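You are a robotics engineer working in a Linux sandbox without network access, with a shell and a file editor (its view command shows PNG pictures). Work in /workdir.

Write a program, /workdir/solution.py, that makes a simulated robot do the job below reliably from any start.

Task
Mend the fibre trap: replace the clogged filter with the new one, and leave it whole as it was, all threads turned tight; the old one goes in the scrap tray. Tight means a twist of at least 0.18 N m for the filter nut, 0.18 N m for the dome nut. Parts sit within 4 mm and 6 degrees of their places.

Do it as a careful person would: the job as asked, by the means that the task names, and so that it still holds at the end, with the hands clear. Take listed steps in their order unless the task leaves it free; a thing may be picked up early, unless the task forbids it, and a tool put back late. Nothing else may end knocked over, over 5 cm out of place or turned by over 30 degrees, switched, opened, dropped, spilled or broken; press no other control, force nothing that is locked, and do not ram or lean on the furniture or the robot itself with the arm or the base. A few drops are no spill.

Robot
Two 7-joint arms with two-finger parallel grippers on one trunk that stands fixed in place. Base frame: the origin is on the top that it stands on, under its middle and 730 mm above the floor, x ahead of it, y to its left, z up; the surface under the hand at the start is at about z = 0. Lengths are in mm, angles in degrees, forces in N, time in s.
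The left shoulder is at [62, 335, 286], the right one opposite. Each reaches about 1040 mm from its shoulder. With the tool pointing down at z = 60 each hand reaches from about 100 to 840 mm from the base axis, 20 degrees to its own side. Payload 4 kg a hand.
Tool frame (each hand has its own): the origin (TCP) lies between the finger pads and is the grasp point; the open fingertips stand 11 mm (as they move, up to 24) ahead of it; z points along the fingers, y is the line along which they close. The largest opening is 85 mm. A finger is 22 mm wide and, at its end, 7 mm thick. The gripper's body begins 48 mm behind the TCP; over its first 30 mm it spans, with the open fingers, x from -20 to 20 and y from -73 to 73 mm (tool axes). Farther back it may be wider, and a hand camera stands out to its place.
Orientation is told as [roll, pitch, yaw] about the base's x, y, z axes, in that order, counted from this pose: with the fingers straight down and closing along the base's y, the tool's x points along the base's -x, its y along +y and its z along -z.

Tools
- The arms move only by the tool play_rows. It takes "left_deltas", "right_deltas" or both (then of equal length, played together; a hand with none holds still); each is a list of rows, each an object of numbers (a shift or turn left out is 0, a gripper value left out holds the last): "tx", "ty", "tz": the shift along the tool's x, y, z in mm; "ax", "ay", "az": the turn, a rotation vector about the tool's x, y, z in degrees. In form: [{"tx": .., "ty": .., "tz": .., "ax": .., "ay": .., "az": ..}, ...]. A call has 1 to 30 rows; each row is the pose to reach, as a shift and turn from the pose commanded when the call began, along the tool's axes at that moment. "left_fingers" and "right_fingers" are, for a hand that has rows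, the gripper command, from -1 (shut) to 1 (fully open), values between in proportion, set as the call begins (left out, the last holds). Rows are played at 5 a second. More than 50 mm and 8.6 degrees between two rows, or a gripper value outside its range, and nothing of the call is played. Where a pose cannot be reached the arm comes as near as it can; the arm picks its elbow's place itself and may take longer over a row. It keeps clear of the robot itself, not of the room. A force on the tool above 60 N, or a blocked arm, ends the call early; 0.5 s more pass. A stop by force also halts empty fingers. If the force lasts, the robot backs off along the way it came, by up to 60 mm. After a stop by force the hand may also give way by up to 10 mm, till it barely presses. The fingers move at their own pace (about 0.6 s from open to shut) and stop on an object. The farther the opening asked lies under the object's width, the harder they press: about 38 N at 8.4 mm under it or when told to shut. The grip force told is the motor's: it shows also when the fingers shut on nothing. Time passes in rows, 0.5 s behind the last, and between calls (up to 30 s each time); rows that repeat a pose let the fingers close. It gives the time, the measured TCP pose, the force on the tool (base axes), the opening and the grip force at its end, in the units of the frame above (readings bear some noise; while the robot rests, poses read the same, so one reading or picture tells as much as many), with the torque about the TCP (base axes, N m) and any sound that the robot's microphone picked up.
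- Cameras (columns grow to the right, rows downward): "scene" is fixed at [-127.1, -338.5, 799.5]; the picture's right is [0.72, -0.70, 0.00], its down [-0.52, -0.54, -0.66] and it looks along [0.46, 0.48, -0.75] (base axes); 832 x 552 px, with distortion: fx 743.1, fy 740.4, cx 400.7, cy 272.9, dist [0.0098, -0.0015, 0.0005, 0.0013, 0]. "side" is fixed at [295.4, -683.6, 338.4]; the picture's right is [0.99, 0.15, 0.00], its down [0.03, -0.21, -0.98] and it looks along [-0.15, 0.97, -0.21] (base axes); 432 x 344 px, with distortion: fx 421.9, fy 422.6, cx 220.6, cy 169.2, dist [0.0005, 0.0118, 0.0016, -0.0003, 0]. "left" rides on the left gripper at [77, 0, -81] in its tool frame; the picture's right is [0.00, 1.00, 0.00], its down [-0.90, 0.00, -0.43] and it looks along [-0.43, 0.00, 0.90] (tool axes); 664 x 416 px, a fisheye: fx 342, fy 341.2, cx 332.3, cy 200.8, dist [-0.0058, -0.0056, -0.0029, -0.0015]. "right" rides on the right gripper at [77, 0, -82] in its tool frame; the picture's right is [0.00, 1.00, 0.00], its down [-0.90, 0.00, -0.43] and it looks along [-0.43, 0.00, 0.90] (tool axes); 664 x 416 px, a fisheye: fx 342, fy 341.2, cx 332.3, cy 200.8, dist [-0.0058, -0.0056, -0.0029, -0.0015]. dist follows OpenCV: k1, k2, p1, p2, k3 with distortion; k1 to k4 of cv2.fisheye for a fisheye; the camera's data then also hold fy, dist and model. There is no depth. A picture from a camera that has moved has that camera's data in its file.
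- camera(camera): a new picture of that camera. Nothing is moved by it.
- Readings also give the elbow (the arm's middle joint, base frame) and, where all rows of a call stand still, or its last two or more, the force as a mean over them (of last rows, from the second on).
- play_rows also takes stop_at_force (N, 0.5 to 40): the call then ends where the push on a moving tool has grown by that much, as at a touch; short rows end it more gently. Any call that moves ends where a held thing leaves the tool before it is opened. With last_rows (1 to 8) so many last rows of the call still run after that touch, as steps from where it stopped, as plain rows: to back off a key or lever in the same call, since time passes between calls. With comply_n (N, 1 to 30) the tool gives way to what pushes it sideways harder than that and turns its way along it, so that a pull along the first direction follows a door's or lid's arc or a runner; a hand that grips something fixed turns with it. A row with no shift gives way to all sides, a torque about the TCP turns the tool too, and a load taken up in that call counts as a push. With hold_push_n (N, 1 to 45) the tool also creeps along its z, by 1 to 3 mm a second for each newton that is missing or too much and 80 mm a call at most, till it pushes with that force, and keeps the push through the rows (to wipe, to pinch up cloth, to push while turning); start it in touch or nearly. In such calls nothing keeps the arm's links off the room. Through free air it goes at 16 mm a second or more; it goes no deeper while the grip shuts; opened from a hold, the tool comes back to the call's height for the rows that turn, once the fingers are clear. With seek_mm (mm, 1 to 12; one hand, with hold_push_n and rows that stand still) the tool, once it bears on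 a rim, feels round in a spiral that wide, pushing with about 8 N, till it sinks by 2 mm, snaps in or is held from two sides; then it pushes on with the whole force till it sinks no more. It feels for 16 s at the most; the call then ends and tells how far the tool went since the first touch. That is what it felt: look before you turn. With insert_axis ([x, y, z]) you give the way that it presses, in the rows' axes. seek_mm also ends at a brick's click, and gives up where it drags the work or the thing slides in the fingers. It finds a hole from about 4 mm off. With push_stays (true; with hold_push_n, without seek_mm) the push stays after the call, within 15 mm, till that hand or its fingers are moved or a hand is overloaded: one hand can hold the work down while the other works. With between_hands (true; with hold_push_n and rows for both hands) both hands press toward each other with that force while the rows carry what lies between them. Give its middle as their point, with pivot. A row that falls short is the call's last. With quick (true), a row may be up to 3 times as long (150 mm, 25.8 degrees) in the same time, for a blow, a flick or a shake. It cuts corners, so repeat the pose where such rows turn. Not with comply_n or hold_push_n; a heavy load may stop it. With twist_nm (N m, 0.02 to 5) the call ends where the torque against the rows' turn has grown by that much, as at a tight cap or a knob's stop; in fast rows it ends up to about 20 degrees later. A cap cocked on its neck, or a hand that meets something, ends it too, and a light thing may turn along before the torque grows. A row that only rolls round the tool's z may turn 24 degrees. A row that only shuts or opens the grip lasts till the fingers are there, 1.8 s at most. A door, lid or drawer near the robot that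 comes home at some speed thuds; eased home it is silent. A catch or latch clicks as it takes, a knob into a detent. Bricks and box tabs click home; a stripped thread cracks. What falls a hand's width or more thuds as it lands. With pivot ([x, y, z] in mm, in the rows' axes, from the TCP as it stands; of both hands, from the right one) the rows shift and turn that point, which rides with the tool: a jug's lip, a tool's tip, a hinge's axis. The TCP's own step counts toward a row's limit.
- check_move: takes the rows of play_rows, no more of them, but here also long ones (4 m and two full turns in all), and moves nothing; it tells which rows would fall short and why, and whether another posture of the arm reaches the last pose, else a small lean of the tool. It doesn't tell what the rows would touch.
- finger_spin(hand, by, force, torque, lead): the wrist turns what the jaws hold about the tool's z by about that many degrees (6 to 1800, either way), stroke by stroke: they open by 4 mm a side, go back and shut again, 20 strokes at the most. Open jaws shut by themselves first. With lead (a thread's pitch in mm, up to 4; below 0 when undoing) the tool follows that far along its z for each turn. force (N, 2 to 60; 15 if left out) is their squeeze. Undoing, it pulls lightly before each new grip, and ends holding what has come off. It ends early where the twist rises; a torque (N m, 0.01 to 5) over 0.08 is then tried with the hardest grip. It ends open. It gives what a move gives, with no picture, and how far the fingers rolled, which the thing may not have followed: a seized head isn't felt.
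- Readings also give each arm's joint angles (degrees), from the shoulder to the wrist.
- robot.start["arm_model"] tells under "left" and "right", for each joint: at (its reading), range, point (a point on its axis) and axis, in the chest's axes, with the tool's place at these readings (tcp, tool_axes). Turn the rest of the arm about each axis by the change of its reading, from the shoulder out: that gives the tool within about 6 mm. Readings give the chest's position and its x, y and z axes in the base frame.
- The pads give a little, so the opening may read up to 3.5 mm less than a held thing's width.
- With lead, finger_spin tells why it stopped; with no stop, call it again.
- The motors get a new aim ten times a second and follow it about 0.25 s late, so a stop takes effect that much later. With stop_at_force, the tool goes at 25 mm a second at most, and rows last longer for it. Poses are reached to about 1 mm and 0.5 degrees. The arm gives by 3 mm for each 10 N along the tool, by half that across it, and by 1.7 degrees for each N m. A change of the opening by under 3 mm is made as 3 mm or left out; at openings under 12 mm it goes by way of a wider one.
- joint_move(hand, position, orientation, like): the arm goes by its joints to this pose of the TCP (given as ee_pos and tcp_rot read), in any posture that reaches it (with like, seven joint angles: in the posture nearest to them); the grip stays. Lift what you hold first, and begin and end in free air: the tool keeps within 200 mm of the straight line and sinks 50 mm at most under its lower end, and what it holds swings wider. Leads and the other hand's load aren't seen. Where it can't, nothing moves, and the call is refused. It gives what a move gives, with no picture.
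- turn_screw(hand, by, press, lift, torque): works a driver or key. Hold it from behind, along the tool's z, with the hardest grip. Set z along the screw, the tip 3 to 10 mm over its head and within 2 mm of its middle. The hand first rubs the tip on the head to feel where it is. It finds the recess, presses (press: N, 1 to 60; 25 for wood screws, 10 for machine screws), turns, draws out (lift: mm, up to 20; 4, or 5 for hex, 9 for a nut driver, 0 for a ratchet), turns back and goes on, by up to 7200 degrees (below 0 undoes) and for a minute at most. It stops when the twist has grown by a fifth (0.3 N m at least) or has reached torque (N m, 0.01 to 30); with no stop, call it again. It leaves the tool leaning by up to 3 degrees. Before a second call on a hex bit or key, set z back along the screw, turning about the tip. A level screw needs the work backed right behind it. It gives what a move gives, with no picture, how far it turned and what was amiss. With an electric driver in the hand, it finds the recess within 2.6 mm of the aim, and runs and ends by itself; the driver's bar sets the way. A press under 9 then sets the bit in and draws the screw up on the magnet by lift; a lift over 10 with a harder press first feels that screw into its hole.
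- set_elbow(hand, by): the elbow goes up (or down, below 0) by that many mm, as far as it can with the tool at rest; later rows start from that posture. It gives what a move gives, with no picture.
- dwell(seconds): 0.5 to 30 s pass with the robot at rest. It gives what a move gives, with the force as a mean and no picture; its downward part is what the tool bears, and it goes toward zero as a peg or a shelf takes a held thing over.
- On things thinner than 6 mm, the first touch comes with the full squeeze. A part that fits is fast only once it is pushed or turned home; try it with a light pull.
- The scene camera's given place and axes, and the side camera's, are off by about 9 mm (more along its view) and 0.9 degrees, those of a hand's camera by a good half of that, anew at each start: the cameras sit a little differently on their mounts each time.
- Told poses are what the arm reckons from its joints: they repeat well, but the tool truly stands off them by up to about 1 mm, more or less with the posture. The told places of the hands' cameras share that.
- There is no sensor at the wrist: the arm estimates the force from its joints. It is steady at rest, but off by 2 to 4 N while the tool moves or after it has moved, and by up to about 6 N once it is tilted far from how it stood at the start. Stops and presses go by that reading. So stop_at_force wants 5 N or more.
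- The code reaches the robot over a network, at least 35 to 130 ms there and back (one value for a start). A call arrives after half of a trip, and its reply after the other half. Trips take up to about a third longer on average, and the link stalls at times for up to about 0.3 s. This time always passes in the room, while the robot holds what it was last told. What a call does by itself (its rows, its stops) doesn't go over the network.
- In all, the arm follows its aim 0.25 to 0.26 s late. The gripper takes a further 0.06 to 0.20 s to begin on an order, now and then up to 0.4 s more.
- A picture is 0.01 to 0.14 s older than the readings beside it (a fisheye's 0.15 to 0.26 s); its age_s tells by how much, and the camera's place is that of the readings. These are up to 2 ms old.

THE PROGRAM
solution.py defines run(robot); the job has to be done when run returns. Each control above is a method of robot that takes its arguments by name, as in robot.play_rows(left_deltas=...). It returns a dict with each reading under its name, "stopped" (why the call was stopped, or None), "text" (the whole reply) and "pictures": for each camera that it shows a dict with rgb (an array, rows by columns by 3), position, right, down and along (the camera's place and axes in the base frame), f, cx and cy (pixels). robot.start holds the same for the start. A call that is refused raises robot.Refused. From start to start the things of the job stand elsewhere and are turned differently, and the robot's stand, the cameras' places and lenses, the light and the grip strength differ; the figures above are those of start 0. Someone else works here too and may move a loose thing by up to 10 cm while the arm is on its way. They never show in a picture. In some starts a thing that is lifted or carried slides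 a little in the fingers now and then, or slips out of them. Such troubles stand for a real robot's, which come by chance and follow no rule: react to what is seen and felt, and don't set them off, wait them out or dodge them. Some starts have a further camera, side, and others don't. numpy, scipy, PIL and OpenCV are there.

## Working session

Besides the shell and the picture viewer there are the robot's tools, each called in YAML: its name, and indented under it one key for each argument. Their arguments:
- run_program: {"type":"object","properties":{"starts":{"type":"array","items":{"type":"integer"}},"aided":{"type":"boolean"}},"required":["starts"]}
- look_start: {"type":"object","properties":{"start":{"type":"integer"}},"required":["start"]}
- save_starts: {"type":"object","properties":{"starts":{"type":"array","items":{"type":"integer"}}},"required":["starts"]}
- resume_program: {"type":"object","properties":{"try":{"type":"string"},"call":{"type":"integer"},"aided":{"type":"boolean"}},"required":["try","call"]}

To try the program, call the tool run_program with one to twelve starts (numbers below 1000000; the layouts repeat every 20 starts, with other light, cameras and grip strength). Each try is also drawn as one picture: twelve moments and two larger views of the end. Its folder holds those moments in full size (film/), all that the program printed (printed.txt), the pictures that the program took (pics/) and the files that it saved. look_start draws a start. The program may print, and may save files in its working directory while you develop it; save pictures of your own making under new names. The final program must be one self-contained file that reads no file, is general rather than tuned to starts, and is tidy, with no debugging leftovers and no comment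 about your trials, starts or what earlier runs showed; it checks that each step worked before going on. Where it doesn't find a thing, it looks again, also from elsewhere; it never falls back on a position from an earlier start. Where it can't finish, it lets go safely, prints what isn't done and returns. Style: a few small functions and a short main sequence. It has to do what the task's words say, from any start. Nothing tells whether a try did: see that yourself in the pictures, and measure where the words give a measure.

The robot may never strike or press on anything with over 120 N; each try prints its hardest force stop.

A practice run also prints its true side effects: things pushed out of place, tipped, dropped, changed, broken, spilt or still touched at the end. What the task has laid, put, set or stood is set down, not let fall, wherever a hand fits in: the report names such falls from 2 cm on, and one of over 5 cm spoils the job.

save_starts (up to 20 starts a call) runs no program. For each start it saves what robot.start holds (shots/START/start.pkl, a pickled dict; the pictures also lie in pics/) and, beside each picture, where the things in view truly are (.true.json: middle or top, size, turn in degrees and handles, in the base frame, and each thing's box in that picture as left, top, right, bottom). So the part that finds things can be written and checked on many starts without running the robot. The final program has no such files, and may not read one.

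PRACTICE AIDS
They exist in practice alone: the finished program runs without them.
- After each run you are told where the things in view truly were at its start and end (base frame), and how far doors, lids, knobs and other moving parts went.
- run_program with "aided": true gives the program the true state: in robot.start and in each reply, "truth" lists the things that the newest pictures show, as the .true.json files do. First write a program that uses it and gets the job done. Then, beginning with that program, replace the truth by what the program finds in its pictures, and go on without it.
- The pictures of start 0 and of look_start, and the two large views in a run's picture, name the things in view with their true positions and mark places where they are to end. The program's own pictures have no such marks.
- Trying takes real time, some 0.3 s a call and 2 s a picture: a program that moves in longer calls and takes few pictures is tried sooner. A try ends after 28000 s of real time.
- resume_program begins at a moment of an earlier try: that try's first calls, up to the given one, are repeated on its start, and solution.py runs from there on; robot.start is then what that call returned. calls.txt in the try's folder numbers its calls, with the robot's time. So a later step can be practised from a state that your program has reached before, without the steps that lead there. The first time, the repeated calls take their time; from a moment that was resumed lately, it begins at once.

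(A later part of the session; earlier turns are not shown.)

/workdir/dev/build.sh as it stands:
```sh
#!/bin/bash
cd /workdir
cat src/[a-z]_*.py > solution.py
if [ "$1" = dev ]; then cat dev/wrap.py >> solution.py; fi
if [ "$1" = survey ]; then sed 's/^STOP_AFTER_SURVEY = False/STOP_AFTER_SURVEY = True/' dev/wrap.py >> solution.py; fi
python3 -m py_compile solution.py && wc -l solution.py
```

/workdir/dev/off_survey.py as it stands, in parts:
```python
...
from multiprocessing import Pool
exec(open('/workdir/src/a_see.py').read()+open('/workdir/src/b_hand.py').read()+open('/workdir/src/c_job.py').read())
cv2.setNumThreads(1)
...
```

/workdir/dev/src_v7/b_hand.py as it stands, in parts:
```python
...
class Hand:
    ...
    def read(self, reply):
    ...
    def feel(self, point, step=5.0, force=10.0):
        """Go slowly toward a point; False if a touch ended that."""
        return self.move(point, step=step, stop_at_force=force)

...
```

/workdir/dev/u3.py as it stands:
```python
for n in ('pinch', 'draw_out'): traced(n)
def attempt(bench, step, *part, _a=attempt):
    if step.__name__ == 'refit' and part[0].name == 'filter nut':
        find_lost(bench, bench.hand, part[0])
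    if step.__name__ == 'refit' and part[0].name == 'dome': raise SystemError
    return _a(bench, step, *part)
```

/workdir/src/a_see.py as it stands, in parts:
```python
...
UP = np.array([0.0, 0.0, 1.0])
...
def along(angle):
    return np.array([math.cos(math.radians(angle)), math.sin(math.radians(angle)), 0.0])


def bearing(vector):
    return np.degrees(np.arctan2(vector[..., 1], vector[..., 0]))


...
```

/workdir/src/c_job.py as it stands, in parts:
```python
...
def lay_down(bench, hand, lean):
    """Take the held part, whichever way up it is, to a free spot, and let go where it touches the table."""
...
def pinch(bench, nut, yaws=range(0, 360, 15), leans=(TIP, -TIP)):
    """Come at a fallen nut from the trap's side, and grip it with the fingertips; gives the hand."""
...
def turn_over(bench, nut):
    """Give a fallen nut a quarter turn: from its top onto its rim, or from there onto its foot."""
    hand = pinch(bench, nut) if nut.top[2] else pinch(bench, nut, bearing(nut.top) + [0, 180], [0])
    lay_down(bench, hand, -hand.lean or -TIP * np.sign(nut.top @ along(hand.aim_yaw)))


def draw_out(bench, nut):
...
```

```bash
cd /workdir; cat src/a_see.py
```

```text
"""Replace the filter of the fibre trap. Lengths are in mm, angles in degrees, in the base frame."""
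import math
from dataclasses import dataclass, replace
from itertools import combinations, product

import cv2
import numpy as np
from numpy.linalg import norm
from scipy.optimize import least_squares
from scipy.spatial.transform import Rotation

UP = np.array([0.0, 0.0, 1.0])


class Trouble(Exception):
    """A step has not worked."""


def require(condition, complaint):
    if not condition:
        raise Trouble(complaint)


def along(angle):
    return np.array([math.cos(math.radians(angle)), math.sin(math.radians(angle)), 0.0])


def bearing(vector):
    return np.degrees(np.arctan2(vector[..., 1], vector[..., 0]))


def apart(a, b):
    return norm((a - b)[..., :2], axis=-1)


def wrap(angle, period=360):
    return (angle + period / 2) % period - period / 2


def spin(angle):
    return Rotation.from_euler("z", angle, degrees=True).as_matrix()


def at_height(point, z):
    return np.array([point[0], point[1], z], float)


# ------------------------------------------------------------------ the parts

def circle(radius, z, x=0.0, foot=False):
    """Edge points as rows of x, y, z, normal and a flag for edges seen only from their own side."""
    normals = [along(a) for a in np.linspace(0, 360, int(24 + 3 * radius), endpoint=False)]
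    return np.array([[*(radius * n + [x, 0, z]), *n, foot] for n in normals])


def both_ends(edges):
    return np.vstack([edges, np.multiply(edges, [-1, -1, 1, -1, -1, 1, 1])])


def dome_outline():
    ear = [[x, 12 * s, z, 0, s, 0, z == 0] for x in range(60, 100, 2) for s in (-1, 1) for z in (0, 6)]
    ear += [[101, y, 6, 1, 0, 0, False] for y in range(-10, 11, 2)]
    return np.vstack([both_ends([*ear, *circle(3.9, 6, STUD)]), circle(17, 111), circle(56, 0, foot=True)])


def tray_outline():
    return both_ends([[x, 55, 30, 0, 1, 0, False] for x in range(-50, 51, 2)]
                     + [[65, y, 30, 1, 0, 0, False] for y in range(-40, 41, 2)])


PAINTS = {
    "black": lambda r, g, b: (g < 0.55) & (r < 1.3 * g + 0.03) & (b < 1.5 * g + 0.03),
    "yellow": lambda r, g, b: (b < 0.55 * g) & (r < 1.6 * g),
    "blue": lambda r, g, b: b > 1.7 * r,
    "red": lambda r, g, b: (r > 1.35 * g) & (g < 1.3 * b + 0.03) & (r > 0.15),
    "pale": lambda r, g, b: (g > 0.3) & (abs(r - g) < 0.15 * g) & (abs(b - g) < 0.2 * g),
    "grey": lambda r, g, b: (g < 1.1) & (abs(r - g) < 0.2 * g + 0.02) & (abs(b - g) < 0.2 * g + 0.02),
    "dull": lambda r, g, b: (g < 0.8) & (r < 1.5 * g) & (b < 1.3 * g),
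}


@dataclass(frozen=True, eq=False)
class Kind:
    """What a part is like. A part's place is the middle of its underside."""
    outline: np.ndarray     # its edges
    paint: tuple            # colour of the top face, and the two radii between which it shows
    radius: float
    height: float
    seat: float = 0.0       # height of its place in the whole trap
    entry: float = 0.0      # height of its place where it meets what guides it there
    hold: float = 0.0       # height of the grasp point over its place
    width: float = 0.0      # between the pads
    squeeze: float = 0.0    # opening asked to hold it
    thread: float = 0.0     # length of thread that a nut runs down


STUD = 88.0                 # from the rod to each stud
PITCH = 1.0
FILTER_OUTLINE = np.vstack([circle(22, 68), circle(12, 68)])
DOME_NUT = Kind(np.vstack([circle(12.1, 14), circle(3.35, 14), circle(12.6, 0, foot=True)]), ("black", 5, 10),
                radius=13, height=14, seat=56, entry=70, hold=28, width=25, thread=6)
FILTER_NUT = Kind(np.vstack([circle(13.1, 14), circle(3.35, 14), circle(13.6, 0, foot=True)]), ("yellow", 5, 11),
                  radius=14, height=14, seat=98, entry=112, hold=28, width=27, thread=6)
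LID = Kind(np.vstack([circle(29, 3), circle(12, 13), circle(3.5, 13)]), ("grey", 5, 10),
           radius=29, height=13, seat=85, entry=112, hold=29.5, width=24)
SLEEVE = Kind(np.vstack([circle(28.5, 69), circle(7.5, 69)]), ("blue", 10, 25),
              radius=28.5, height=69, seat=16, entry=82, hold=56, width=57, squeeze=55.6)
OLD_FILTER = Kind(FILTER_OUTLINE, ("dull", 14, 20), radius=22, height=68, seat=14, entry=30, hold=61, width=44)
NEW_FILTER = replace(OLD_FILTER, paint=("pale", 14, 20))
DOME = Kind(dome_outline(), (), radius=56, height=111, seat=50, entry=70, hold=108, width=34)
NECK = Kind(circle(17, 111), (), radius=17, height=111, seat=50)
HEM = Kind(np.array([e for e in circle(28.5, 0) if e[0] < -18]), (), radius=28.5, height=0)     # the sleeve's foot
TRAY = Kind(tray_outline(), ("red", 25, 45), radius=80, height=30)
MARKS = (DOME_NUT, DOME_NUT, NECK)      # what shows where the trap's two studs and its rod stand


# ------------------------------------------------------------------ seeing

class View:
    """A hand camera's picture, in colours relative to the table's, and where it was taken."""

    def __init__(self, picture, mount):
        self.lens = picture
        u, _, vt = np.linalg.svd(np.array([picture[k] for k in ("right", "down", "along")], float))
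        self.told_eye, self.told_axes = np.array(picture["position"], float), u @ vt
        self.correct(mount)
        rgb = cv2.GaussianBlur(picture["rgb"].astype(np.float32), (0, 0), 0.7)
        colours = rgb[::4, ::4].reshape(-1, 3)
        light = colours.sum(1)
        self.image = rgb / np.median(colours[light >= np.percentile(light, 60)], axis=0)

    def correct(self, mount):
        """Allow for the camera's shift and turn on its mount."""
        self.eye = self.told_eye + mount[:3] @ self.told_axes
        self.axes = Rotation.from_rotvec(mount[3:], degrees=True).as_matrix() @ self.told_axes

    def ray(self, point):
        return self.axes @ (point - self.eye)

    def sample(self, points):
        """The colours seen at a grid of points; black outside the picture."""
        x, y, z = np.moveaxis((points - self.eye) @ self.axes.T, -1, 0)
        off = np.hypot(x, y) + 1e-9
        angle = np.arctan2(off, z)
        scale = angle * np.polyval([*self.lens["dist"][3::-1], 1], np.minimum(angle, 1.3) ** 2) / off
        u = self.lens["f"] * x * scale + self.lens["cx"]
        v = self.lens["fy"] * y * scale + self.lens["cy"]
        return cv2.remap(self.image, u.astype(np.float32), v.astype(np.float32), cv2.INTER_CUBIC).clip(0)

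    def plan(self, centre, half):
        """The level plane round a point as seen from straight above, at a pixel to the mm."""
        return self.sample(centre + grid(half))


@dataclass
class Sighting:
    place: np.ndarray
    yaw: float
    quality: float          # share of the outline that lies on edges, times the share of right colour
    top: np.ndarray = None  # the way that the top of a fallen nut faces


def grid(half):
    x, y = np.meshgrid(*2 * [np.arange(-half, half + 1.0)])
    return np.dstack([x, y, 0 * x])


def slopes(plan):
    light = np.log(plan + 0.15)
    return [cv2.Sobel(light, cv2.CV_32F, *order, scale=1 / 8) for order in ((1, 0), (0, 1))]


def painted(plan, paint):
    return PAINTS[paint](*np.moveaxis(plan, -1, 0))


def turned(outline, yaw):
    return outline[:, :3] @ spin(yaw).T, outline[:, 3:6] @ spin(yaw).T


def match(view, kind, place, reach, yaws=(0.0,)):
    """For each yaw, a map round a place of how well the edges and the colour there agree with such a part."""
    size = int(apart(kind.outline[:, :3], UP).max() + 2)
    half = reach + size
    score = np.zeros((len(yaws), 2 * half + 1, 2 * half + 1), np.float32)
    for z in np.unique(kind.outline[:, 2]):
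        gx, gy = slopes(view.plan(place + z * UP, half))
        energy = (gx * gx + gy * gy).sum(2) + 0.03 ** 2
        edges = (gx * gx - gy * gy).sum(2) / energy, (2 * gx * gy).sum(2) / energy
        for layer, yaw in zip(score, yaws):
            points, normals = turned(kind.outline[kind.outline[:, 2] == z], yaw)
            (x, y, _), (nx, ny, _) = (points + size).round().astype(int).T, normals.T
            for seen, wanted in zip(edges, (nx * nx - ny * ny, 2 * nx * ny)):
                kernel = np.zeros((2 * size + 1, 2 * size + 1))
                np.add.at(kernel, (y, x), wanted / len(kind.outline))
                layer += cv2.filter2D(seen, -1, kernel)
    if kind.paint:
        paint, inner, outer = kind.paint
        ring = abs(norm(grid(outer), axis=2) - (inner + outer) / 2) <= (outer - inner) / 2
        face = painted(view.plan(place + kind.height * UP, half), paint)
        score *= cv2.filter2D(face.astype(np.float32), -1, ring / ring.sum())
    return score[:, size:-size, size:-size]


def fit(view, kind, place, yaw=0.0, z_slack=0.01):
    """Lay the part's outline on the edges near it: its place, its yaw and the share of edges met."""
    place, z = np.array(place, float), place[2]
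    steps = np.arange(-16, 17) / 4
    for span in (2.5, 2.0, 1.5, 1.2, 1.2):
        points, normals = turned(kind.outline, yaw)
        sight = place + points - view.eye
        outward = (normals * sight).sum(1)
        seen = (kind.outline[:, 6] == 0) | (outward < 0)
        pixel = norm(sight, axis=1, keepdims=True) / view.lens["f"]
        profile = view.sample((place + points)[:, None] + (pixel * steps)[..., None] * normals[:, None])
        edge = 4 * norm(np.gradient(profile, axis=1), axis=2)
        crest = (edge[:, 1:-1] >= edge[:, :-2]) & (edge[:, 1:-1] > edge[:, 2:])
        k = 1 + (crest * edge[:, 1:-1] * np.exp(-0.5 * (steps[1:-1] / span) ** 2)).argmax(1)
        a, b, c = (edge[np.arange(len(k)), k + d] for d in (-1, 0, 1))
        found = steps[k] + np.clip((a - c) / np.minimum(a - 2 * b + c, -1e-9), -1, 1) / 8
        trust = seen * b ** 2 / (b ** 2 + (0.08 * (profile.mean((1, 2)) + 0.15)) ** 2)
        effect = np.c_[normals[:, :2], -outward / sight[:, 2],
                       np.radians(np.cross(points, normals)[:, 2])] / pixel
        prior, shift = np.array([1e-3, 1e-3, z_slack ** -2, 1e-3]), np.zeros(4)
        for _ in range(6):
            miss = found - effect @ shift
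            weighted = effect.T * trust / (1 + (miss / (0.4 * span)) ** 2) ** 2
            shift = np.linalg.solve(weighted @ effect + np.diag(prior),
                                    weighted @ found + prior * [0, 0, z - place[2], 0])
        place, yaw = place + shift[:3], yaw + shift[3]
    return place, yaw, float((trust * (abs(miss) < 1)).sum() / seen.sum())


def sightings(view, kind, place, reach, yaws=(0.0,), count=1):
    """The likeliest such parts within reach of a place and at its height."""
    maps, places = match(view, kind, place, reach, yaws), place + grid(reach)
    score = np.where(apart(places, place) <= reach, maps.max(0), -1)
    for _ in range(count):
        k = np.unravel_index(score.argmax(), score.shape)
        spot, yaw, share = fit(view, kind, places[k], yaws[maps[:, k[0], k[1]].argmax()])
        yield Sighting(spot, yaw, math.sqrt(share * max(score[k], 0)))
        score[apart(places, places[k]) < 20] = -1


def sight(view, kind, place, reach, yaws=(0.0,)):
    return next(sightings(view, kind, place, reach, yaws))


def figure(view, kind, place, top):
    """A nut with its top facing some way, as the flat figure on the table that a view would show of it."""
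    turn, eye = Rotation.align_vectors([top], [UP])[0], view.eye - place
    middle = (kind.height if top[2] else kind.width) / 2 * UP
    knob, collar = (kind.width / 2 - 0.3, (-3, 7), 255), (7, (-7, 0), 255)
    hole = (3.35, [7 * np.sign(top @ (eye - middle))], 0)
    mask = np.zeros((201, 201), np.uint8)
    for radius, ends, shade in (knob, collar, hole):
        rays = middle + turn.apply(np.vstack([circle(radius, z)[:, :3] for z in ends])) - eye
        flat = (eye - rays * eye[2] / rays[:, 2:])[:, :2]
        cv2.fillConvexPoly(mask, cv2.convexHull((2 * flat + 100).round().astype(np.int32)), shade)
    edge = cv2.Canny(mask, 100, 200) > 0
    normals = np.transpose([slope[edge] for slope in slopes(cv2.GaussianBlur(mask / np.float32(255), (0, 0), 1.5))])
    normals /= norm(normals, axis=1, keepdims=True)
    return replace(kind, outline=np.c_[grid(100)[edge] / 2, normals, 0 * normals], paint=())


def postures(view, kind, near, reach):
    """Sightings of a nut that may lie any way up. The best of many figures fits anything a little, so it rates less."""
    rough = [seen.place for seen in sightings(view, kind, near, reach, count=4) if seen.quality > 0.2]
    for place in rough if reach > 20 else [near]:
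        options = [replace(sight(view, figure(view, kind, place, top), place, 9), top=top)
                   for top in (UP, -UP, *map(along, range(0, 360, 10)))]
        best = max(options, key=lambda seen: seen.quality)
        yield replace(best, quality=best.quality - 0.1)


def find_marks(view, near):
    """Two black nuts at the studs' distance with the dome's neck between them, the left one first."""
    best, marks = 0.44, None
    for a, b in combinations(sightings(view, DOME_NUT, at_height(near, DOME_NUT.seat), 300, count=8), 2):
        if abs(apart(a.place, b.place) - 2 * STUD) < 20:
            neck = sight(view, NECK, at_height((a.place + b.place) / 2, NECK.seat), 10)
            quality = min(a.quality, b.quality, neck.quality)
            if quality > best:
                best, marks = quality, np.array([*sorted((a.place, b.place), key=lambda p: -p[1]), neck.place])
    return marks


def calibrate(views, marks):
    """The camera's error on its mount and the marks' places, from pictures of them taken all round."""
    tops = np.outer([kind.height for kind in MARKS], UP)

    def misfit(guess):
        spots = np.c_[guess[6:].reshape(-1, 2), marks[:, 2]] + tops
        for view in views:
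            view.correct(guess[:6])
        return np.concatenate([guess[:3] * 0.06, guess[3:6] * 0.5, [apart(*spots[:2]) - 2 * STUD]]
                              + [view.ray(spots[k]) - ray * norm(spots[k] - view.eye) for view, k, ray in rays])

    guess = np.r_[np.zeros(6), marks[:, :2].ravel()]
    for reach in (18, 6, 3):
        rays = []
        for view, k in product(views, range(3)):
            seen = sight(view, MARKS[k], marks[k], reach)
            if seen.quality > 0.4:
                ray = view.ray(seen.place + tops[k])
                rays.append((view, k, ray / norm(ray)))
        guess = least_squares(misfit, guess, loss="cauchy", f_scale=0.5).x
        misses = norm(misfit(guess)[7:].reshape(-1, 3), axis=1)
        marks = np.c_[guess[6:].reshape(-1, 2), marks[:, 2]]
    require((misses < 1).sum() >= 1.5 * len(views), "the pictures of the trap do not agree")
    return guess[:6], marks


def bare_table(view, centre, half):
    """A mask round a point on the table of the wide areas that are seen to be bare."""
    plan = view.plan(centre, half)
    gx, gy = slopes(cv2.GaussianBlur(plan, (0, 0), 1.0))
    room = distances((np.hypot(gx, gy).mean(2) < 0.025) & painted(plan, "pale"))
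    areas = cv2.connectedComponents((room > 12).astype(np.uint8))[1]
    return distances(~np.isin(areas, areas[room > 55]), edge=True) <= 12


def distances(mask, edge=False):
    """How far each point of a mask lies inside it."""
    padded = np.pad(mask, 1, constant_values=edge).astype(np.uint8)
    return cv2.distanceTransform(padded, cv2.DIST_L2, 5)[1:-1, 1:-1]
```

```bash
cd /workdir; python3 - <<'E'
p='src/c_job.py'
s=open(p).read()
s=s.replace("""    hand = pinch(bench, nut)
    lay_down(bench, hand, hand.lean)
""","""    hand = pinch(bench, nut)
    hand.feel(hand.aim + 40 * along(bearing(bench.centre - hand.aim)) + 15 * UP)
    lay_down(bench, hand, hand.lean)
""")
open(p,'w').write(s)
E
dev/rb.sh 061_start231 828 dev/u3.py; sed -n 285,306p src/c_job.py
```

```text
        if watch(bench, hand):
            continue
        views = [hand.look()]
        if not (locate(bench, part, views, 115) or locate(bench, part, views, 8, 0.35)):
            search(bench, part)
        elif apart(part.place, before) < 15:
            return hand
    raise Trouble(f"the {part.name} does not stay where it is")


def confirm(hand, part, place, tolerance):
    """See that a part stands at a place, and note where exactly."""
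    seen = next(part.sightings(hand.look(), place, 8))
    require(seen.quality > 0.35 and apart(seen.place, place) < tolerance, f"the {part.name} is not where it should be")
    part.note(seen)


def carries(hand):
    """Whether the part is still in the fingers. Notes how it hangs there now; a tall one may have slid far."""
    kind, view = hand.load.kind, hand.look()
    if not hand.holds(kind):
        return False
```

resume_program:
  try: "061_start231"
  call: 828
  aided: true

```text
start 231: the program ran to its end; ended at 2161 s after 289 calls; force stops 0; side effects: none; picture: runs/065_start231/film.png
truly, at the start (base frame, mm): new filter middle [354.0, -201.0, 34.0], turned -41.0 degrees; foam sleeve middle [337.0, 30.0, 51.0], turned -90.0 degrees; filter lid middle [337.0, 30.0, 92.0], turned -90.0 degrees; trap dome middle [337.0, 30.0, 106.0], turned -90.0 degrees; filter nut middle [337.0, 30.0, 105.0], turned -90.0 degrees; dome nut middle [337.0, 118.0, 63.0], turned -90.0 degrees; dome nut middle [337.0, -58.0, 63.0], turned -90.0 degrees; scrap tray top [375.0, 255.0, 4.0], turned 92.0 degrees; fibre trap leaflet middle [576.0, -13.0, 133.0], turned -91.0 degrees; scrap tray middle [375.0, 255.0, 15.0], turned 92.0 degrees; clamp bar middle [347.0, -327.0, 21.0], turned 0.0 degrees; clamp bar middle [347.0, -375.0, 21.0], turned 0.0 degrees
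truly, at the end (base frame, mm): foam sleeve middle [338.0, 30.0, 51.0], turned -90.0 degrees; filter lid middle [338.0, 30.0, 91.0], turned -90.0 degrees; trap dome middle [148.0, 121.0, 56.0], turned -60.0 degrees; filter nut middle [337.0, 30.0, 105.0], turned -162.0 degrees; dome nut middle [179.0, -42.0, 7.0], turned -7.0 degrees; dome nut middle [250.0, -181.0, 7.0], turned 66.0 degrees; clogged filter middle [379.0, 258.0, 38.0], turned 28.0 degrees; scrap tray top [375.0, 255.0, 4.0], turned 92.0 degrees; fibre trap leaflet middle [576.0, -13.0, 133.0], turned -91.0 degrees; scrap tray middle [375.0, 255.0, 15.0], turned 92.0 degrees; clamp bar middle [347.0, -327.0, 21.0], turned 0.0 degrees; clamp bar middle [347.0, -375.0, 21.0], turned 0.0 degrees; strip holder middle [347.0, -393.0, 9.0], turned -90.0 degrees
calls 288 t 2161.2 cpu 20
```

```bash
cd /workdir; grep -E '^(>>|!!|==|<<)' runs/065_start231/log.txt | cut -c1-160 | head -60; cat runs/065_start231/printed.txt | tail
```

```text
<< locate . filter nut [.] 115 0.55 = False cpu 0.1
>> search . filter nut @2
<< locate . filter nut [.] 480 0.60 = False cpu 1.3
<< locate . filter nut [.] 480 0.60 = False cpu 0.7
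<< locate . filter nut [.] 480 0.60 = False cpu 0.7
<< locate . filter nut [.] 480 0.60 = True cpu 1.2
== STEP refit filter nut @852
>> refit . filter nut @23
>> set_upright . filter nut @23
>> draw_out . filter nut @23
>> search . filter nut @23
<< locate . filter nut [.] 480 0.60 = False cpu 1.2
<< locate . filter nut [.] 480 0.60 = False cpu 0.8
<< locate . filter nut [.] 480 0.60 = False cpu 0.8
<< locate . filter nut [.] 480 0.60 = True cpu 1.4
>> pinch . filter nut @46
<< go_to_best . filter nut [[right [ 113.77 -274.37   -0.  ] 240 -40]] = [right [ 113.77 -274.37   -0.  ] 225] cpu 0.0
<< pinch = right cpu 0.2
>> lay_down . right -40 @76
<< go_to_best . filter nut [[right [ 150. -230.    0.] 255 -40]] = [right [ 150. -230.    0.] 255] cpu 0.0
<< locate . left dome nut [.] 115 0.65 = False cpu 0.1
<< locate . right dome nut [.] 115 0.65 = False cpu 0.1
<< watch . right = False cpu 0.1
>> approach . filter nut [left right] @98
<< go_to_best . filter nut [[left [ 150.02 -230.09    0.  ] 225 -20]] = [left [ 150.02 -230.09    0.  ] 225] cpu 0.0
<< locate . left dome nut [.] 115 0.65 = False cpu 0.1
<< locate . right dome nut [.] 115 0.65 = False cpu 0.1
<< locate . filter nut [.] 115 0.65 = True cpu 0.5
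<< watch . left = False cpu 0.7
<< locate . filter nut [.] 115 = True cpu 0.5
<< approach = left cpu 1.3
>> turn_over . filter nut @117
>> pinch . filter nut [-20. 160.] [0] @117
<< go_to_best . filter nut [[left [ 155.96 -221.55    0.  ] 160.00 0]] = [left [ 155.96 -221.55    0.  ] 160.00] cpu 0.0
<< pinch = left cpu 0.1
>> lay_down . left 40.00 @145
<< go_to_best . filter nut [[left [ 150. -150.    0.] 75 40.00]] = [left [ 150. -150.    0.] 75] cpu 0.0
<< locate . dome [.] 115 0.65 = False cpu 4.6
<< watch . left = False cpu 4.7
>> approach . filter nut [left right] @167
<< go_to_best . filter nut [[left [ 149.04 -149.9     0.  ] 135 0]] = [left [ 149.04 -149.9     0.  ] 135] cpu 0.0
<< locate . filter nut [.] 115 0.65 = True cpu 0.5
<< watch . left = True cpu 0.6
<< go_to_best . filter nut [[left [ 153.62 -130.77   -0.  ] 120 0]] = [left [ 153.62 -130.77   -0.  ] 120] cpu 0.0
<< watch . left = False cpu 0.1
<< locate . filter nut [.] 115 = True cpu 0.5
<< approach = left cpu 1.6
>> approach . filter nut [left right] [0 -20 20] @192
<< go_to_best . filter nut [[left [ 153.01 -131.     -0.  ] 120 0]] = [left [ 153.01 -131.     -0.  ] 120] cpu 0.0
<< watch . left = False cpu 0.1
<< locate . filter nut [.] 115 = True cpu 0.1
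<< approach = left cpu 0.4
>> straddle left filter nut @199
>> lift left filter nut @206
>> insert . left @213
>> tighten . filter nut @231
>> straddle right filter nut @238
<< draw_tight right filter nut 120.00 -0.02 = True cpu 0.0
calls 288 t 2161.2 cpu 20
```

View /workdir/runs/065_start231/film.png

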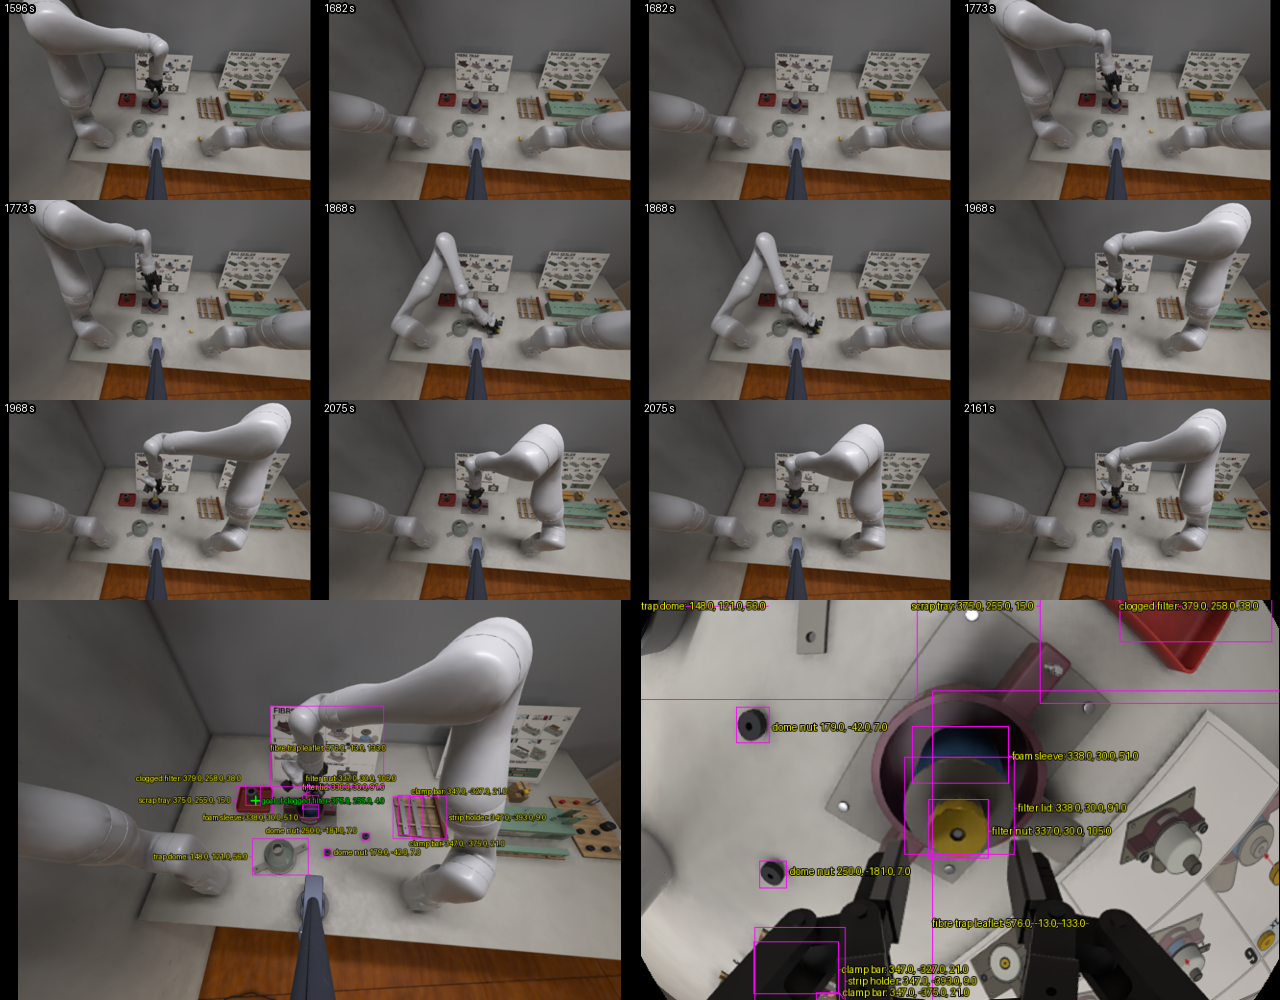

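```bash
cd /workdir; awk 'length>120' src/*.py; dev/build.sh; cp solution.py dev/final_v8.py; rm -rf dev/src_v8; cp -r src dev/src_v8; grep -n -i -E 'truth|pickle|debug|open\(' solution.py; python3 -m pyflakes solution.py 2>/dev/null
```

```text
1194 solution.py
```

run_program:
  starts: [256,251,240,241,242,243,244,245,246,247,248,249]

```text
start 256: the program ran to its end; ended at 2589 s after 1282 calls; force stops 0; side effects: none; picture: runs/066_start256/film.png
truly, at the start (base frame, mm): new filter middle [360.0, -220.0, 34.0], turned -46.0 degrees; foam sleeve middle [337.0, -20.0, 51.0], turned -90.0 degrees; filter lid middle [337.0, -20.0, 92.0], turned -90.0 degrees; trap dome middle [337.0, -20.0, 106.0], turned -90.0 degrees; filter nut middle [337.0, -20.0, 105.0], turned -90.0 degrees; dome nut middle [337.0, 68.0, 63.0], turned -90.0 degrees; dome nut middle [337.0, -108.0, 63.0], turned -90.0 degrees; scrap tray top [313.0, 293.0, 4.0], turned -118.0 degrees; clamp bar middle [347.0, -377.0, 21.0], turned 0.0 degrees; fibre trap leaflet middle [610.0, -54.0, 133.0], turned -92.0 degrees; clamp bar middle [347.0, -425.0, 21.0], turned 0.0 degrees; strip holder middle [347.0, -443.0, 9.0], turned -90.0 degrees; heating strip middle [347.0, -470.0, 19.0], turned 0.0 degrees; scrap tray middle [313.0, 293.0, 15.0], turned -118.0 degrees; insulating bar middle [347.0, -512.0, 25.0], turned 0.0 degrees
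truly, at the end (base frame, mm): new filter middle [337.0, -21.0, 48.0], turned -107.0 degrees; foam sleeve middle [337.0, -21.0, 51.0], turned -89.0 degrees; filter lid middle [337.0, -20.0, 91.0], turned -110.0 degrees; trap dome middle [337.0, -19.0, 106.0], turned -90.0 degrees; filter nut middle [337.0, -20.0, 105.0], turned -144.0 degrees; dome nut middle [337.0, 68.0, 63.0], turned -21.0 degrees; dome nut middle [337.0, -108.0, 63.0], turned -45.0 degrees; clogged filter middle [341.0, 287.0, 38.0], turned -31.0 degrees; scrap tray top [313.0, 293.0, 4.0], turned -118.0 degrees
The trap is mended.

start 251: the program ran to its end; ended at 2657 s after 1288 calls; force stops 0; side effects: none; picture: runs/066_start251/film.png
truly, at the start (base frame, mm): new filter middle [354.0, -201.0, 34.0], turned -41.0 degrees; foam sleeve middle [337.0, 30.0, 51.0], turned -90.0 degrees; filter lid middle [337.0, 30.0, 92.0], turned -90.0 degrees; trap dome middle [337.0, 30.0, 106.0], turned -90.0 degrees; filter nut middle [337.0, 30.0, 105.0], turned -90.0 degrees; dome nut middle [337.0, 118.0, 63.0], turned -90.0 degrees; dome nut middle [337.0, -58.0, 63.0], turned -90.0 degrees; scrap tray top [375.0, 255.0, 4.0], turned 92.0 degrees; scrap tray middle [375.0, 255.0, 15.0], turned 92.0 degrees; fibre trap leaflet middle [576.0, -13.0, 133.0], turned -91.0 degrees; clamp bar middle [347.0, -327.0, 21.0], turned 0.0 degrees; clamp bar middle [347.0, -375.0, 21.0], turned 0.0 degrees
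truly, at the end (base frame, mm): new filter middle [337.0, 29.0, 48.0], turned 157.0 degrees; foam sleeve middle [337.0, 29.0, 51.0], turned -90.0 degrees; filter lid middle [337.0, 30.0, 91.0], turned -91.0 degrees; trap dome middle [337.0, 29.0, 106.0], turned -90.0 degrees; filter nut middle [337.0, 30.0, 105.0], turned -165.0 degrees; dome nut middle [337.0, 118.0, 63.0], turned 88.0 degrees; dome nut middle [337.0, -58.0, 63.0], turned -36.0 degrees; clogged filter middle [379.0, 257.0, 38.0], turned 30.0 degrees; scrap tray top [375.0, 255.0, 4.0], turned 92.0 degrees
The trap is mended.

start 240: the program ran to its end; ended at 1805 s after 982 calls; force stops 0; side effects: none; picture: runs/066_start240/film.png
truly, at the start (base frame, mm): new filter middle [295.0, -162.0, 34.0], turned 53.0 degrees; foam sleeve middle [237.0, 30.0, 51.0], turned -90.0 degrees; filter lid middle [237.0, 30.0, 92.0], turned -90.0 degrees; trap dome middle [237.0, 30.0, 106.0], turned -90.0 degrees; filter nut middle [237.0, 30.0, 105.0], turned -90.0 degrees; dome nut middle [237.0, 118.0, 63.0], turned -90.0 degrees; dome nut middle [237.0, -58.0, 63.0], turned -90.0 degrees; scrap tray top [336.0, 334.0, 4.0], turned -105.0 degrees; fibre trap leaflet middle [483.0, -1.0, 133.0], turned -90.0 degrees; scrap tray middle [336.0, 334.0, 15.0], turned -105.0 degrees; clamp bar middle [247.0, -327.0, 21.0], turned 0.0 degrees
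truly, at the end (base frame, mm): new filter middle [236.0, 31.0, 48.0], turned 12.0 degrees; foam sleeve middle [236.0, 31.0, 51.0], turned -94.0 degrees; filter lid middle [236.0, 30.0, 92.0], turned -94.0 degrees; trap dome middle [140.0, -171.0, 56.0], turned -60.0 degrees; filter nut middle [270.0, 123.0, 13.0], turned 149.0 degrees; dome nut middle [157.0, 201.0, 7.0], turned -96.0 degrees; dome nut middle [270.0, -211.0, 7.0], turned 142.0 degrees; clogged filter middle [355.0, 336.0, 38.0], turned 1.0 degrees; scrap tray top [336.0, 334.0, 4.0], turned -105.0 degrees
remove: the right dome nut is not where it should be
refit: it slipped out of the fingers
refit: something is in the fingers' way
refit: something is in the fingers' way
refit: something is in the hand's way
refit: something is in the hand's way
refit: something is in the hand's way
refit: something is in the hand's way
refit: something is in the hand's way
Not done: refit the filter nut, refit the dome, refit the right dome nut, refit the left dome nut

start 241: the program ran to its end; ended at 2511 s after 1228 calls; force stops 0; side effects: none; picture: runs/066_start241/film.png
truly, at the start (base frame, mm): new filter middle [223.0, -208.0, 34.0], turned -86.0 degrees; foam sleeve middle [237.0, -20.0, 51.0], turned -90.0 degrees; filter lid middle [237.0, -20.0, 92.0], turned -90.0 degrees; trap dome middle [237.0, -20.0, 106.0], turned -90.0 degrees; filter nut middle [237.0, -20.0, 105.0], turned -90.0 degrees; dome nut middle [237.0, 68.0, 63.0], turned -90.0 degrees; dome nut middle [237.0, -108.0, 63.0], turned -90.0 degrees; scrap tray top [364.0, 250.0, 4.0], turned -75.0 degrees; fibre trap leaflet middle [484.0, -125.0, 133.0], turned -96.0 degrees; scrap tray middle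 [364.0, 250.0, 15.0], turned -75.0 degrees; clamp bar middle [247.0, -377.0, 21.0], turned 0.0 degrees; clamp bar middle [247.0, -425.0, 21.0], turned 0.0 degrees
truly, at the end (base frame, mm): new filter middle [237.0, -20.0, 48.0], turned -101.0 degrees; foam sleeve middle [237.0, -21.0, 51.0], turned -89.0 degrees; filter lid middle [237.0, -20.0, 91.0], turned -110.0 degrees; trap dome middle [237.0, -19.0, 106.0], turned -90.0 degrees; filter nut middle [237.0, -20.0, 105.0], turned -114.0 degrees; dome nut middle [237.0, 68.0, 63.0], turned -37.0 degrees; dome nut middle [237.0, -108.0, 63.0], turned -43.0 degrees; clogged filter middle [371.0, 250.0, 38.0], turned -32.0 degrees; scrap tray top [364.0, 250.0, 4.0], turned -75.0 degrees
The trap is mended.

start 242: the program ran to its end; ended at 2615 s after 1321 calls; force stops 0; side effects: none; picture: runs/066_start242/film.png
truly, at the start (base frame, mm): new filter middle [111.0, -106.0, 34.0], turned -25.0 degrees; foam sleeve middle [237.0, 30.0, 51.0], turned -90.0 degrees; filter lid middle [237.0, 30.0, 92.0], turned -90.0 degrees; trap dome middle [237.0, 30.0, 106.0], turned -90.0 degrees; filter nut middle [237.0, 30.0, 105.0], turned -90.0 degrees; dome nut middle [237.0, 118.0, 63.0], turned -90.0 degrees; dome nut middle [237.0, -58.0, 63.0], turned -90.0 degrees; scrap tray top [240.0, 245.0, 4.0], turned -125.0 degrees; fibre trap leaflet middle [528.0, 110.0, 133.0], turned -90.0 degrees; scrap tray middle [240.0, 245.0, 15.0], turned -125.0 degrees
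truly, at the end (base frame, mm): new filter middle [237.0, 30.0, 48.0], turned -81.0 degrees; foam sleeve middle [237.0, 31.0, 51.0], turned -94.0 degrees; filter lid middle [237.0, 30.0, 91.0], turned -91.0 degrees; trap dome middle [238.0, 30.0, 106.0], turned -90.0 degrees; filter nut middle [237.0, 30.0, 105.0], turned -149.0 degrees; dome nut middle [237.0, 118.0, 63.0], turned -8.0 degrees; dome nut middle [237.0, -58.0, 63.0], turned -47.0 degrees; clogged filter middle [240.0, 245.0, 38.0], turned -103.0 degrees; scrap tray top [240.0, 245.0, 4.0], turned -125.0 degrees
remove: it slipped out of the fingers
refit: it slipped out of the fingers
The trap is mended.

start 243: the program ran to its end; ended at 2599 s after 1238 calls; force stops 0; side effects: none; picture: runs/066_start243/film.png
truly, at the start (base frame, mm): new filter middle [129.0, -193.0, 34.0], turned -176.0 degrees; foam sleeve middle [287.0, -70.0, 51.0], turned -90.0 degrees; filter lid middle [287.0, -70.0, 92.0], turned -90.0 degrees; trap dome middle [287.0, -70.0, 106.0], turned -90.0 degrees; filter nut middle [287.0, -70.0, 105.0], turned -90.0 degrees; dome nut middle [287.0, 18.0, 63.0], turned -90.0 degrees; dome nut middle [287.0, -158.0, 63.0], turned -90.0 degrees; scrap tray top [274.0, 129.0, 4.0], turned -102.0 degrees; fibre trap leaflet middle [489.0, -67.0, 133.0], turned -97.0 degrees; scrap tray middle [274.0, 129.0, 15.0], turned -102.0 degrees; clamp bar middle [297.0, -427.0, 21.0], turned 0.0 degrees; clamp bar middle [297.0, -475.0, 21.0], turned 0.0 degrees; strip holder middle [297.0, -493.0, 9.0], turned -90.0 degrees; heating strip middle [297.0, -520.0, 19.0], turned 0.0 degrees; insulating bar middle [297.0, -562.0, 25.0], turned 0.0 degrees
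truly, at the end (base frame, mm): new filter middle [287.0, -70.0, 48.0], turned 49.0 degrees; foam sleeve middle [287.0, -70.0, 51.0], turned -93.0 degrees; filter lid middle [286.0, -70.0, 91.0], turned -89.0 degrees; trap dome middle [288.0, -70.0, 106.0], turned -90.0 degrees; filter nut middle [287.0, -70.0, 105.0], turned 112.0 degrees; dome nut middle [287.0, 18.0, 63.0], turned -2.0 degrees; dome nut middle [287.0, -158.0, 63.0], turned -31.0 degrees; clogged filter middle [278.0, 134.0, 38.0], turned -106.0 degrees; scrap tray top [274.0, 129.0, 4.0], turned -102.0 degrees
The trap is mended.

start 244: the program ran to its end; ended at 1533 s after 779 calls; force stops 0; side effects: none; picture: runs/066_start244/film.png
truly, at the start (base frame, mm): new filter middle [97.0, -179.0, 34.0], turned -102.0 degrees; foam sleeve middle [237.0, -20.0, 51.0], turned -90.0 degrees; filter lid middle [237.0, -20.0, 92.0], turned -90.0 degrees; trap dome middle [237.0, -20.0, 106.0], turned -90.0 degrees; filter nut middle [237.0, -20.0, 105.0], turned -90.0 degrees; dome nut middle [237.0, 68.0, 63.0], turned -90.0 degrees; dome nut middle [237.0, -108.0, 63.0], turned -90.0 degrees; scrap tray top [265.0, 233.0, 4.0], turned -92.0 degrees; fibre trap leaflet middle [481.0, -76.0, 133.0], turned -98.0 degrees; scrap tray middle [265.0, 233.0, 15.0], turned -92.0 degrees; clamp bar middle [247.0, -377.0, 21.0], turned 0.0 degrees; clamp bar middle [247.0, -425.0, 21.0], turned 0.0 degrees; strip holder middle [247.0, -443.0, 9.0], turned -90.0 degrees; heating strip middle [247.0, -470.0, 19.0], turned 0.0 degrees; insulating bar middle [247.0, -512.0, 25.0], turned 0.0 degrees
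truly, at the end (base frame, mm): new filter middle [93.0, -79.0, 20.0], turned 106.0 degrees; foam sleeve middle [250.0, -200.0, 35.0], turned -76.0 degrees; filter lid middle [171.0, -214.0, 7.0], turned -11.0 degrees; trap dome middle [119.0, 161.0, 56.0], turned -105.0 degrees; filter nut middle [89.0, -157.0, 7.0], turned 65.0 degrees; dome nut middle [311.0, 131.0, 7.0], turned -8.0 degrees; dome nut middle [291.0, -251.0, 7.0], turned -116.0 degrees; clogged filter middle [267.0, 232.0, 38.0], turned -140.0 degrees; scrap tray top [265.0, 233.0, 4.0], turned -92.0 degrees
refit: it slipped out of the fingers
refit: the new filter is not where it should be
refit: the new filter is not where it should be
refit: the new filter is not where it should be
refit: the new filter is not where it should be
refit: the new filter is not where it should be
refit: the new filter is not where it should be
refit: the new filter is not where it should be
Not done: refit the new filter, refit the sleeve, refit the lid, refit the filter nut, refit the dome, refit the right dome nut, refit the left dome nut

start 245: the program ran to its end; ended at 2541 s after 1230 calls; force stops 0; side effects: none; picture: runs/066_start245/film.png
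truly, at the start (base frame, mm): new filter middle [198.0, -135.0, 34.0], turned -175.0 degrees; foam sleeve middle [237.0, 30.0, 51.0], turned -90.0 degrees; filter lid middle [237.0, 30.0, 92.0], turned -90.0 degrees; trap dome middle [237.0, 30.0, 106.0], turned -90.0 degrees; filter nut middle [237.0, 30.0, 105.0], turned -90.0 degrees; dome nut middle [237.0, 118.0, 63.0], turned -90.0 degrees; dome nut middle [237.0, -58.0, 63.0], turned -90.0 degrees; scrap tray top [343.0, 339.0, 4.0], turned -86.0 degrees; fibre trap leaflet middle [479.0, 2.0, 133.0], turned -88.0 degrees; scrap tray middle [343.0, 339.0, 15.0], turned -86.0 degrees
truly, at the end (base frame, mm): new filter middle [237.0, 30.0, 48.0], turned 80.0 degrees; foam sleeve middle [237.0, 32.0, 51.0], turned -92.0 degrees; filter lid middle [237.0, 30.0, 91.0], turned -90.0 degrees; trap dome middle [237.0, 30.0, 106.0], turned -89.0 degrees; filter nut middle [237.0, 30.0, 105.0], turned -105.0 degrees; dome nut middle [237.0, 118.0, 63.0], turned -47.0 degrees; dome nut middle [237.0, -58.0, 63.0], turned 94.0 degrees; clogged filter middle [356.0, 344.0, 38.0], turned -3.0 degrees; scrap tray top [343.0, 339.0, 4.0], turned -86.0 degrees
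The trap is mended.

start 246: the program ran to its end; ended at 2582 s after 1294 calls; force stops 0; side effects: none; picture: runs/066_start246/film.png
truly, at the start (base frame, mm): new filter middle [62.0, -156.0, 34.0], turned -102.0 degrees; foam sleeve middle [237.0, -70.0, 51.0], turned -90.0 degrees; filter lid middle [237.0, -70.0, 92.0], turned -90.0 degrees; trap dome middle [237.0, -70.0, 106.0], turned -90.0 degrees; filter nut middle [237.0, -70.0, 105.0], turned -90.0 degrees; dome nut middle [237.0, 18.0, 63.0], turned -90.0 degrees; dome nut middle [237.0, -158.0, 63.0], turned -90.0 degrees; scrap tray top [322.0, 246.0, 4.0], turned -67.0 degrees; fibre trap leaflet middle [510.0, -71.0, 133.0], turned -89.0 degrees; scrap tray middle [322.0, 246.0, 15.0], turned -67.0 degrees; clamp bar middle [247.0, -427.0, 21.0], turned 0.0 degrees; clamp bar middle [247.0, -475.0, 21.0], turned 0.0 degrees
truly, at the end (base frame, mm): new filter middle [237.0, -71.0, 48.0], turned -163.0 degrees; foam sleeve middle [236.0, -71.0, 51.0], turned -93.0 degrees; filter lid middle [237.0, -70.0, 91.0], turned -110.0 degrees; trap dome middle [237.0, -69.0, 106.0], turned -90.0 degrees; filter nut middle [237.0, -70.0, 105.0], turned -120.0 degrees; dome nut middle [237.0, 18.0, 63.0], turned -2.0 degrees; dome nut middle [237.0, -158.0, 63.0], turned -26.0 degrees; clogged filter middle [320.0, 243.0, 38.0], turned -122.0 degrees; scrap tray top [322.0, 246.0, 4.0], turned -67.0 degrees
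refit: the left dome nut is not where it should be
The trap is mended.

start 247: the program ran to its end; ended at 2535 s after 1256 calls; force stops 0; side effects: none; picture: runs/066_start247/film.png
truly, at the start (base frame, mm): new filter middle [223.0, -278.0, 34.0], turned -16.0 degrees; foam sleeve middle [237.0, -20.0, 51.0], turned -90.0 degrees; filter lid middle [237.0, -20.0, 92.0], turned -90.0 degrees; trap dome middle [237.0, -20.0, 106.0], turned -90.0 degrees; filter nut middle [237.0, -20.0, 105.0], turned -90.0 degrees; dome nut middle [237.0, 68.0, 63.0], turned -90.0 degrees; dome nut middle [237.0, -108.0, 63.0], turned -90.0 degrees; scrap tray top [374.0, 275.0, 4.0], turned -125.0 degrees; fibre trap leaflet middle [494.0, -84.0, 133.0], turned -99.0 degrees; scrap tray middle [374.0, 275.0, 15.0], turned -125.0 degrees; clamp bar middle [247.0, -377.0, 21.0], turned 0.0 degrees; clamp bar middle [247.0, -425.0, 21.0], turned 0.0 degrees; heating strip middle [247.0, -470.0, 19.0], turned 0.0 degrees; strip holder middle [247.0, -443.0, 9.0], turned -90.0 degrees; insulating bar middle [247.0, -512.0, 25.0], turned 0.0 degrees
truly, at the end (base frame, mm): new filter middle [237.0, -21.0, 48.0], turned -158.0 degrees; foam sleeve middle [238.0, -20.0, 51.0], turned -92.0 degrees; filter lid middle [237.0, -20.0, 91.0], turned -157.0 degrees; trap dome middle [237.0, -20.0, 106.0], turned -90.0 degrees; filter nut middle [237.0, -20.0, 105.0], turned 118.0 degrees; dome nut middle [237.0, 68.0, 63.0], turned -9.0 degrees; dome nut middle [237.0, -108.0, 63.0], turned -141.0 degrees; clogged filter middle [378.0, 273.0, 38.0], turned -17.0 degrees; scrap tray top [374.0, 275.0, 4.0], turned -125.0 degrees
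remove: it slipped out of the fingers
The trap is mended.

start 248: the program ran to its end; ended at 1486 s after 925 calls; force stops 0; side effects: none; picture: runs/066_start248/film.png
truly, at the start (base frame, mm): new filter middle [74.0, -227.0, 34.0], turned -127.0 degrees; foam sleeve middle [287.0, -70.0, 51.0], turned -90.0 degrees; filter lid middle [287.0, -70.0, 92.0], turned -90.0 degrees; trap dome middle [287.0, -70.0, 106.0], turned -90.0 degrees; filter nut middle [287.0, -70.0, 105.0], turned -90.0 degrees; dome nut middle [287.0, 18.0, 63.0], turned -90.0 degrees; dome nut middle [287.0, -158.0, 63.0], turned -90.0 degrees; scrap tray top [296.0, 233.0, 4.0], turned -86.0 degrees; fibre trap leaflet middle [551.0, -107.0, 133.0], turned -92.0 degrees; clamp bar middle [297.0, -427.0, 21.0], turned 0.0 degrees; scrap tray middle [296.0, 233.0, 15.0], turned -86.0 degrees; clamp bar middle [297.0, -475.0, 21.0], turned 0.0 degrees; strip holder middle [297.0, -493.0, 9.0], turned -90.0 degrees; heating strip middle [297.0, -520.0, 19.0], turned 0.0 degrees; insulating bar middle [297.0, -562.0, 25.0], turned 0.0 degrees
truly, at the end (base frame, mm): new filter middle [2.0, -241.0, 34.0], turned -133.0 degrees; foam sleeve middle [359.0, 111.0, 35.0], turned -73.0 degrees; filter lid middle [130.0, -140.0, 7.0], turned -149.0 degrees; trap dome middle [147.0, 128.0, 56.0], turned -89.0 degrees; filter nut middle [358.0, -270.0, 7.0], turned -82.0 degrees; dome nut middle [269.0, 109.0, 7.0], turned -8.0 degrees; dome nut middle [239.0, -250.0, 7.0], turned -7.0 degrees; clogged filter middle [293.0, 233.0, 38.0], turned -106.0 degrees; scrap tray top [296.0, 233.0, 4.0], turned -86.0 degrees
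remove: it slipped out of the fingers
refit: the new filter is not where it should be
refit: the new filter is out of reach
refit: the new filter is out of reach
refit: the new filter is out of reach
refit: the new filter is out of reach
refit: the new filter is out of reach
refit: the new filter is out of reach
refit: the new filter is out of reach
Not done: refit the new filter, refit the sleeve, refit the lid, refit the filter nut, refit the dome, refit the right dome nut, refit the left dome nut

start 249: the program ran to its end; ended at 2649 s after 1313 calls; force stops 0; side effects: none; picture: runs/066_start249/film.png
truly, at the start (base frame, mm): new filter middle [164.0, -124.0, 34.0], turned -65.0 degrees; foam sleeve middle [237.0, 30.0, 51.0], turned -90.0 degrees; filter lid middle [237.0, 30.0, 92.0], turned -90.0 degrees; trap dome middle [237.0, 30.0, 106.0], turned -90.0 degrees; filter nut middle [237.0, 30.0, 105.0], turned -90.0 degrees; dome nut middle [237.0, 118.0, 63.0], turned -90.0 degrees; dome nut middle [237.0, -58.0, 63.0], turned -90.0 degrees; scrap tray top [184.0, 235.0, 4.0], turned -91.0 degrees; fibre trap leaflet middle [477.0, 71.0, 133.0], turned -78.0 degrees; clamp bar middle [247.0, -327.0, 21.0], turned 0.0 degrees; clamp bar middle [247.0, -375.0, 21.0], turned 0.0 degrees; scrap tray middle [184.0, 235.0, 15.0], turned -91.0 degrees; strip holder middle [247.0, -393.0, 9.0], turned -90.0 degrees; heating strip middle [247.0, -420.0, 19.0], turned 0.0 degrees
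truly, at the end (base frame, mm): new filter middle [237.0, 30.0, 48.0], turned -5.0 degrees; foam sleeve middle [237.0, 32.0, 51.0], turned -89.0 degrees; filter lid middle [237.0, 31.0, 91.0], turned -45.0 degrees; trap dome middle [238.0, 30.0, 106.0], turned -90.0 degrees; filter nut middle [237.0, 30.0, 105.0], turned -118.0 degrees; dome nut middle [237.0, 118.0, 63.0], turned 88.0 degrees; dome nut middle [237.0, -58.0, 63.0], turned -88.0 degrees; clogged filter middle [194.0, 229.0, 38.0], turned 165.0 degrees; scrap tray top [184.0, 235.0, 4.0], turned -91.0 degrees
The trap is mended.
```

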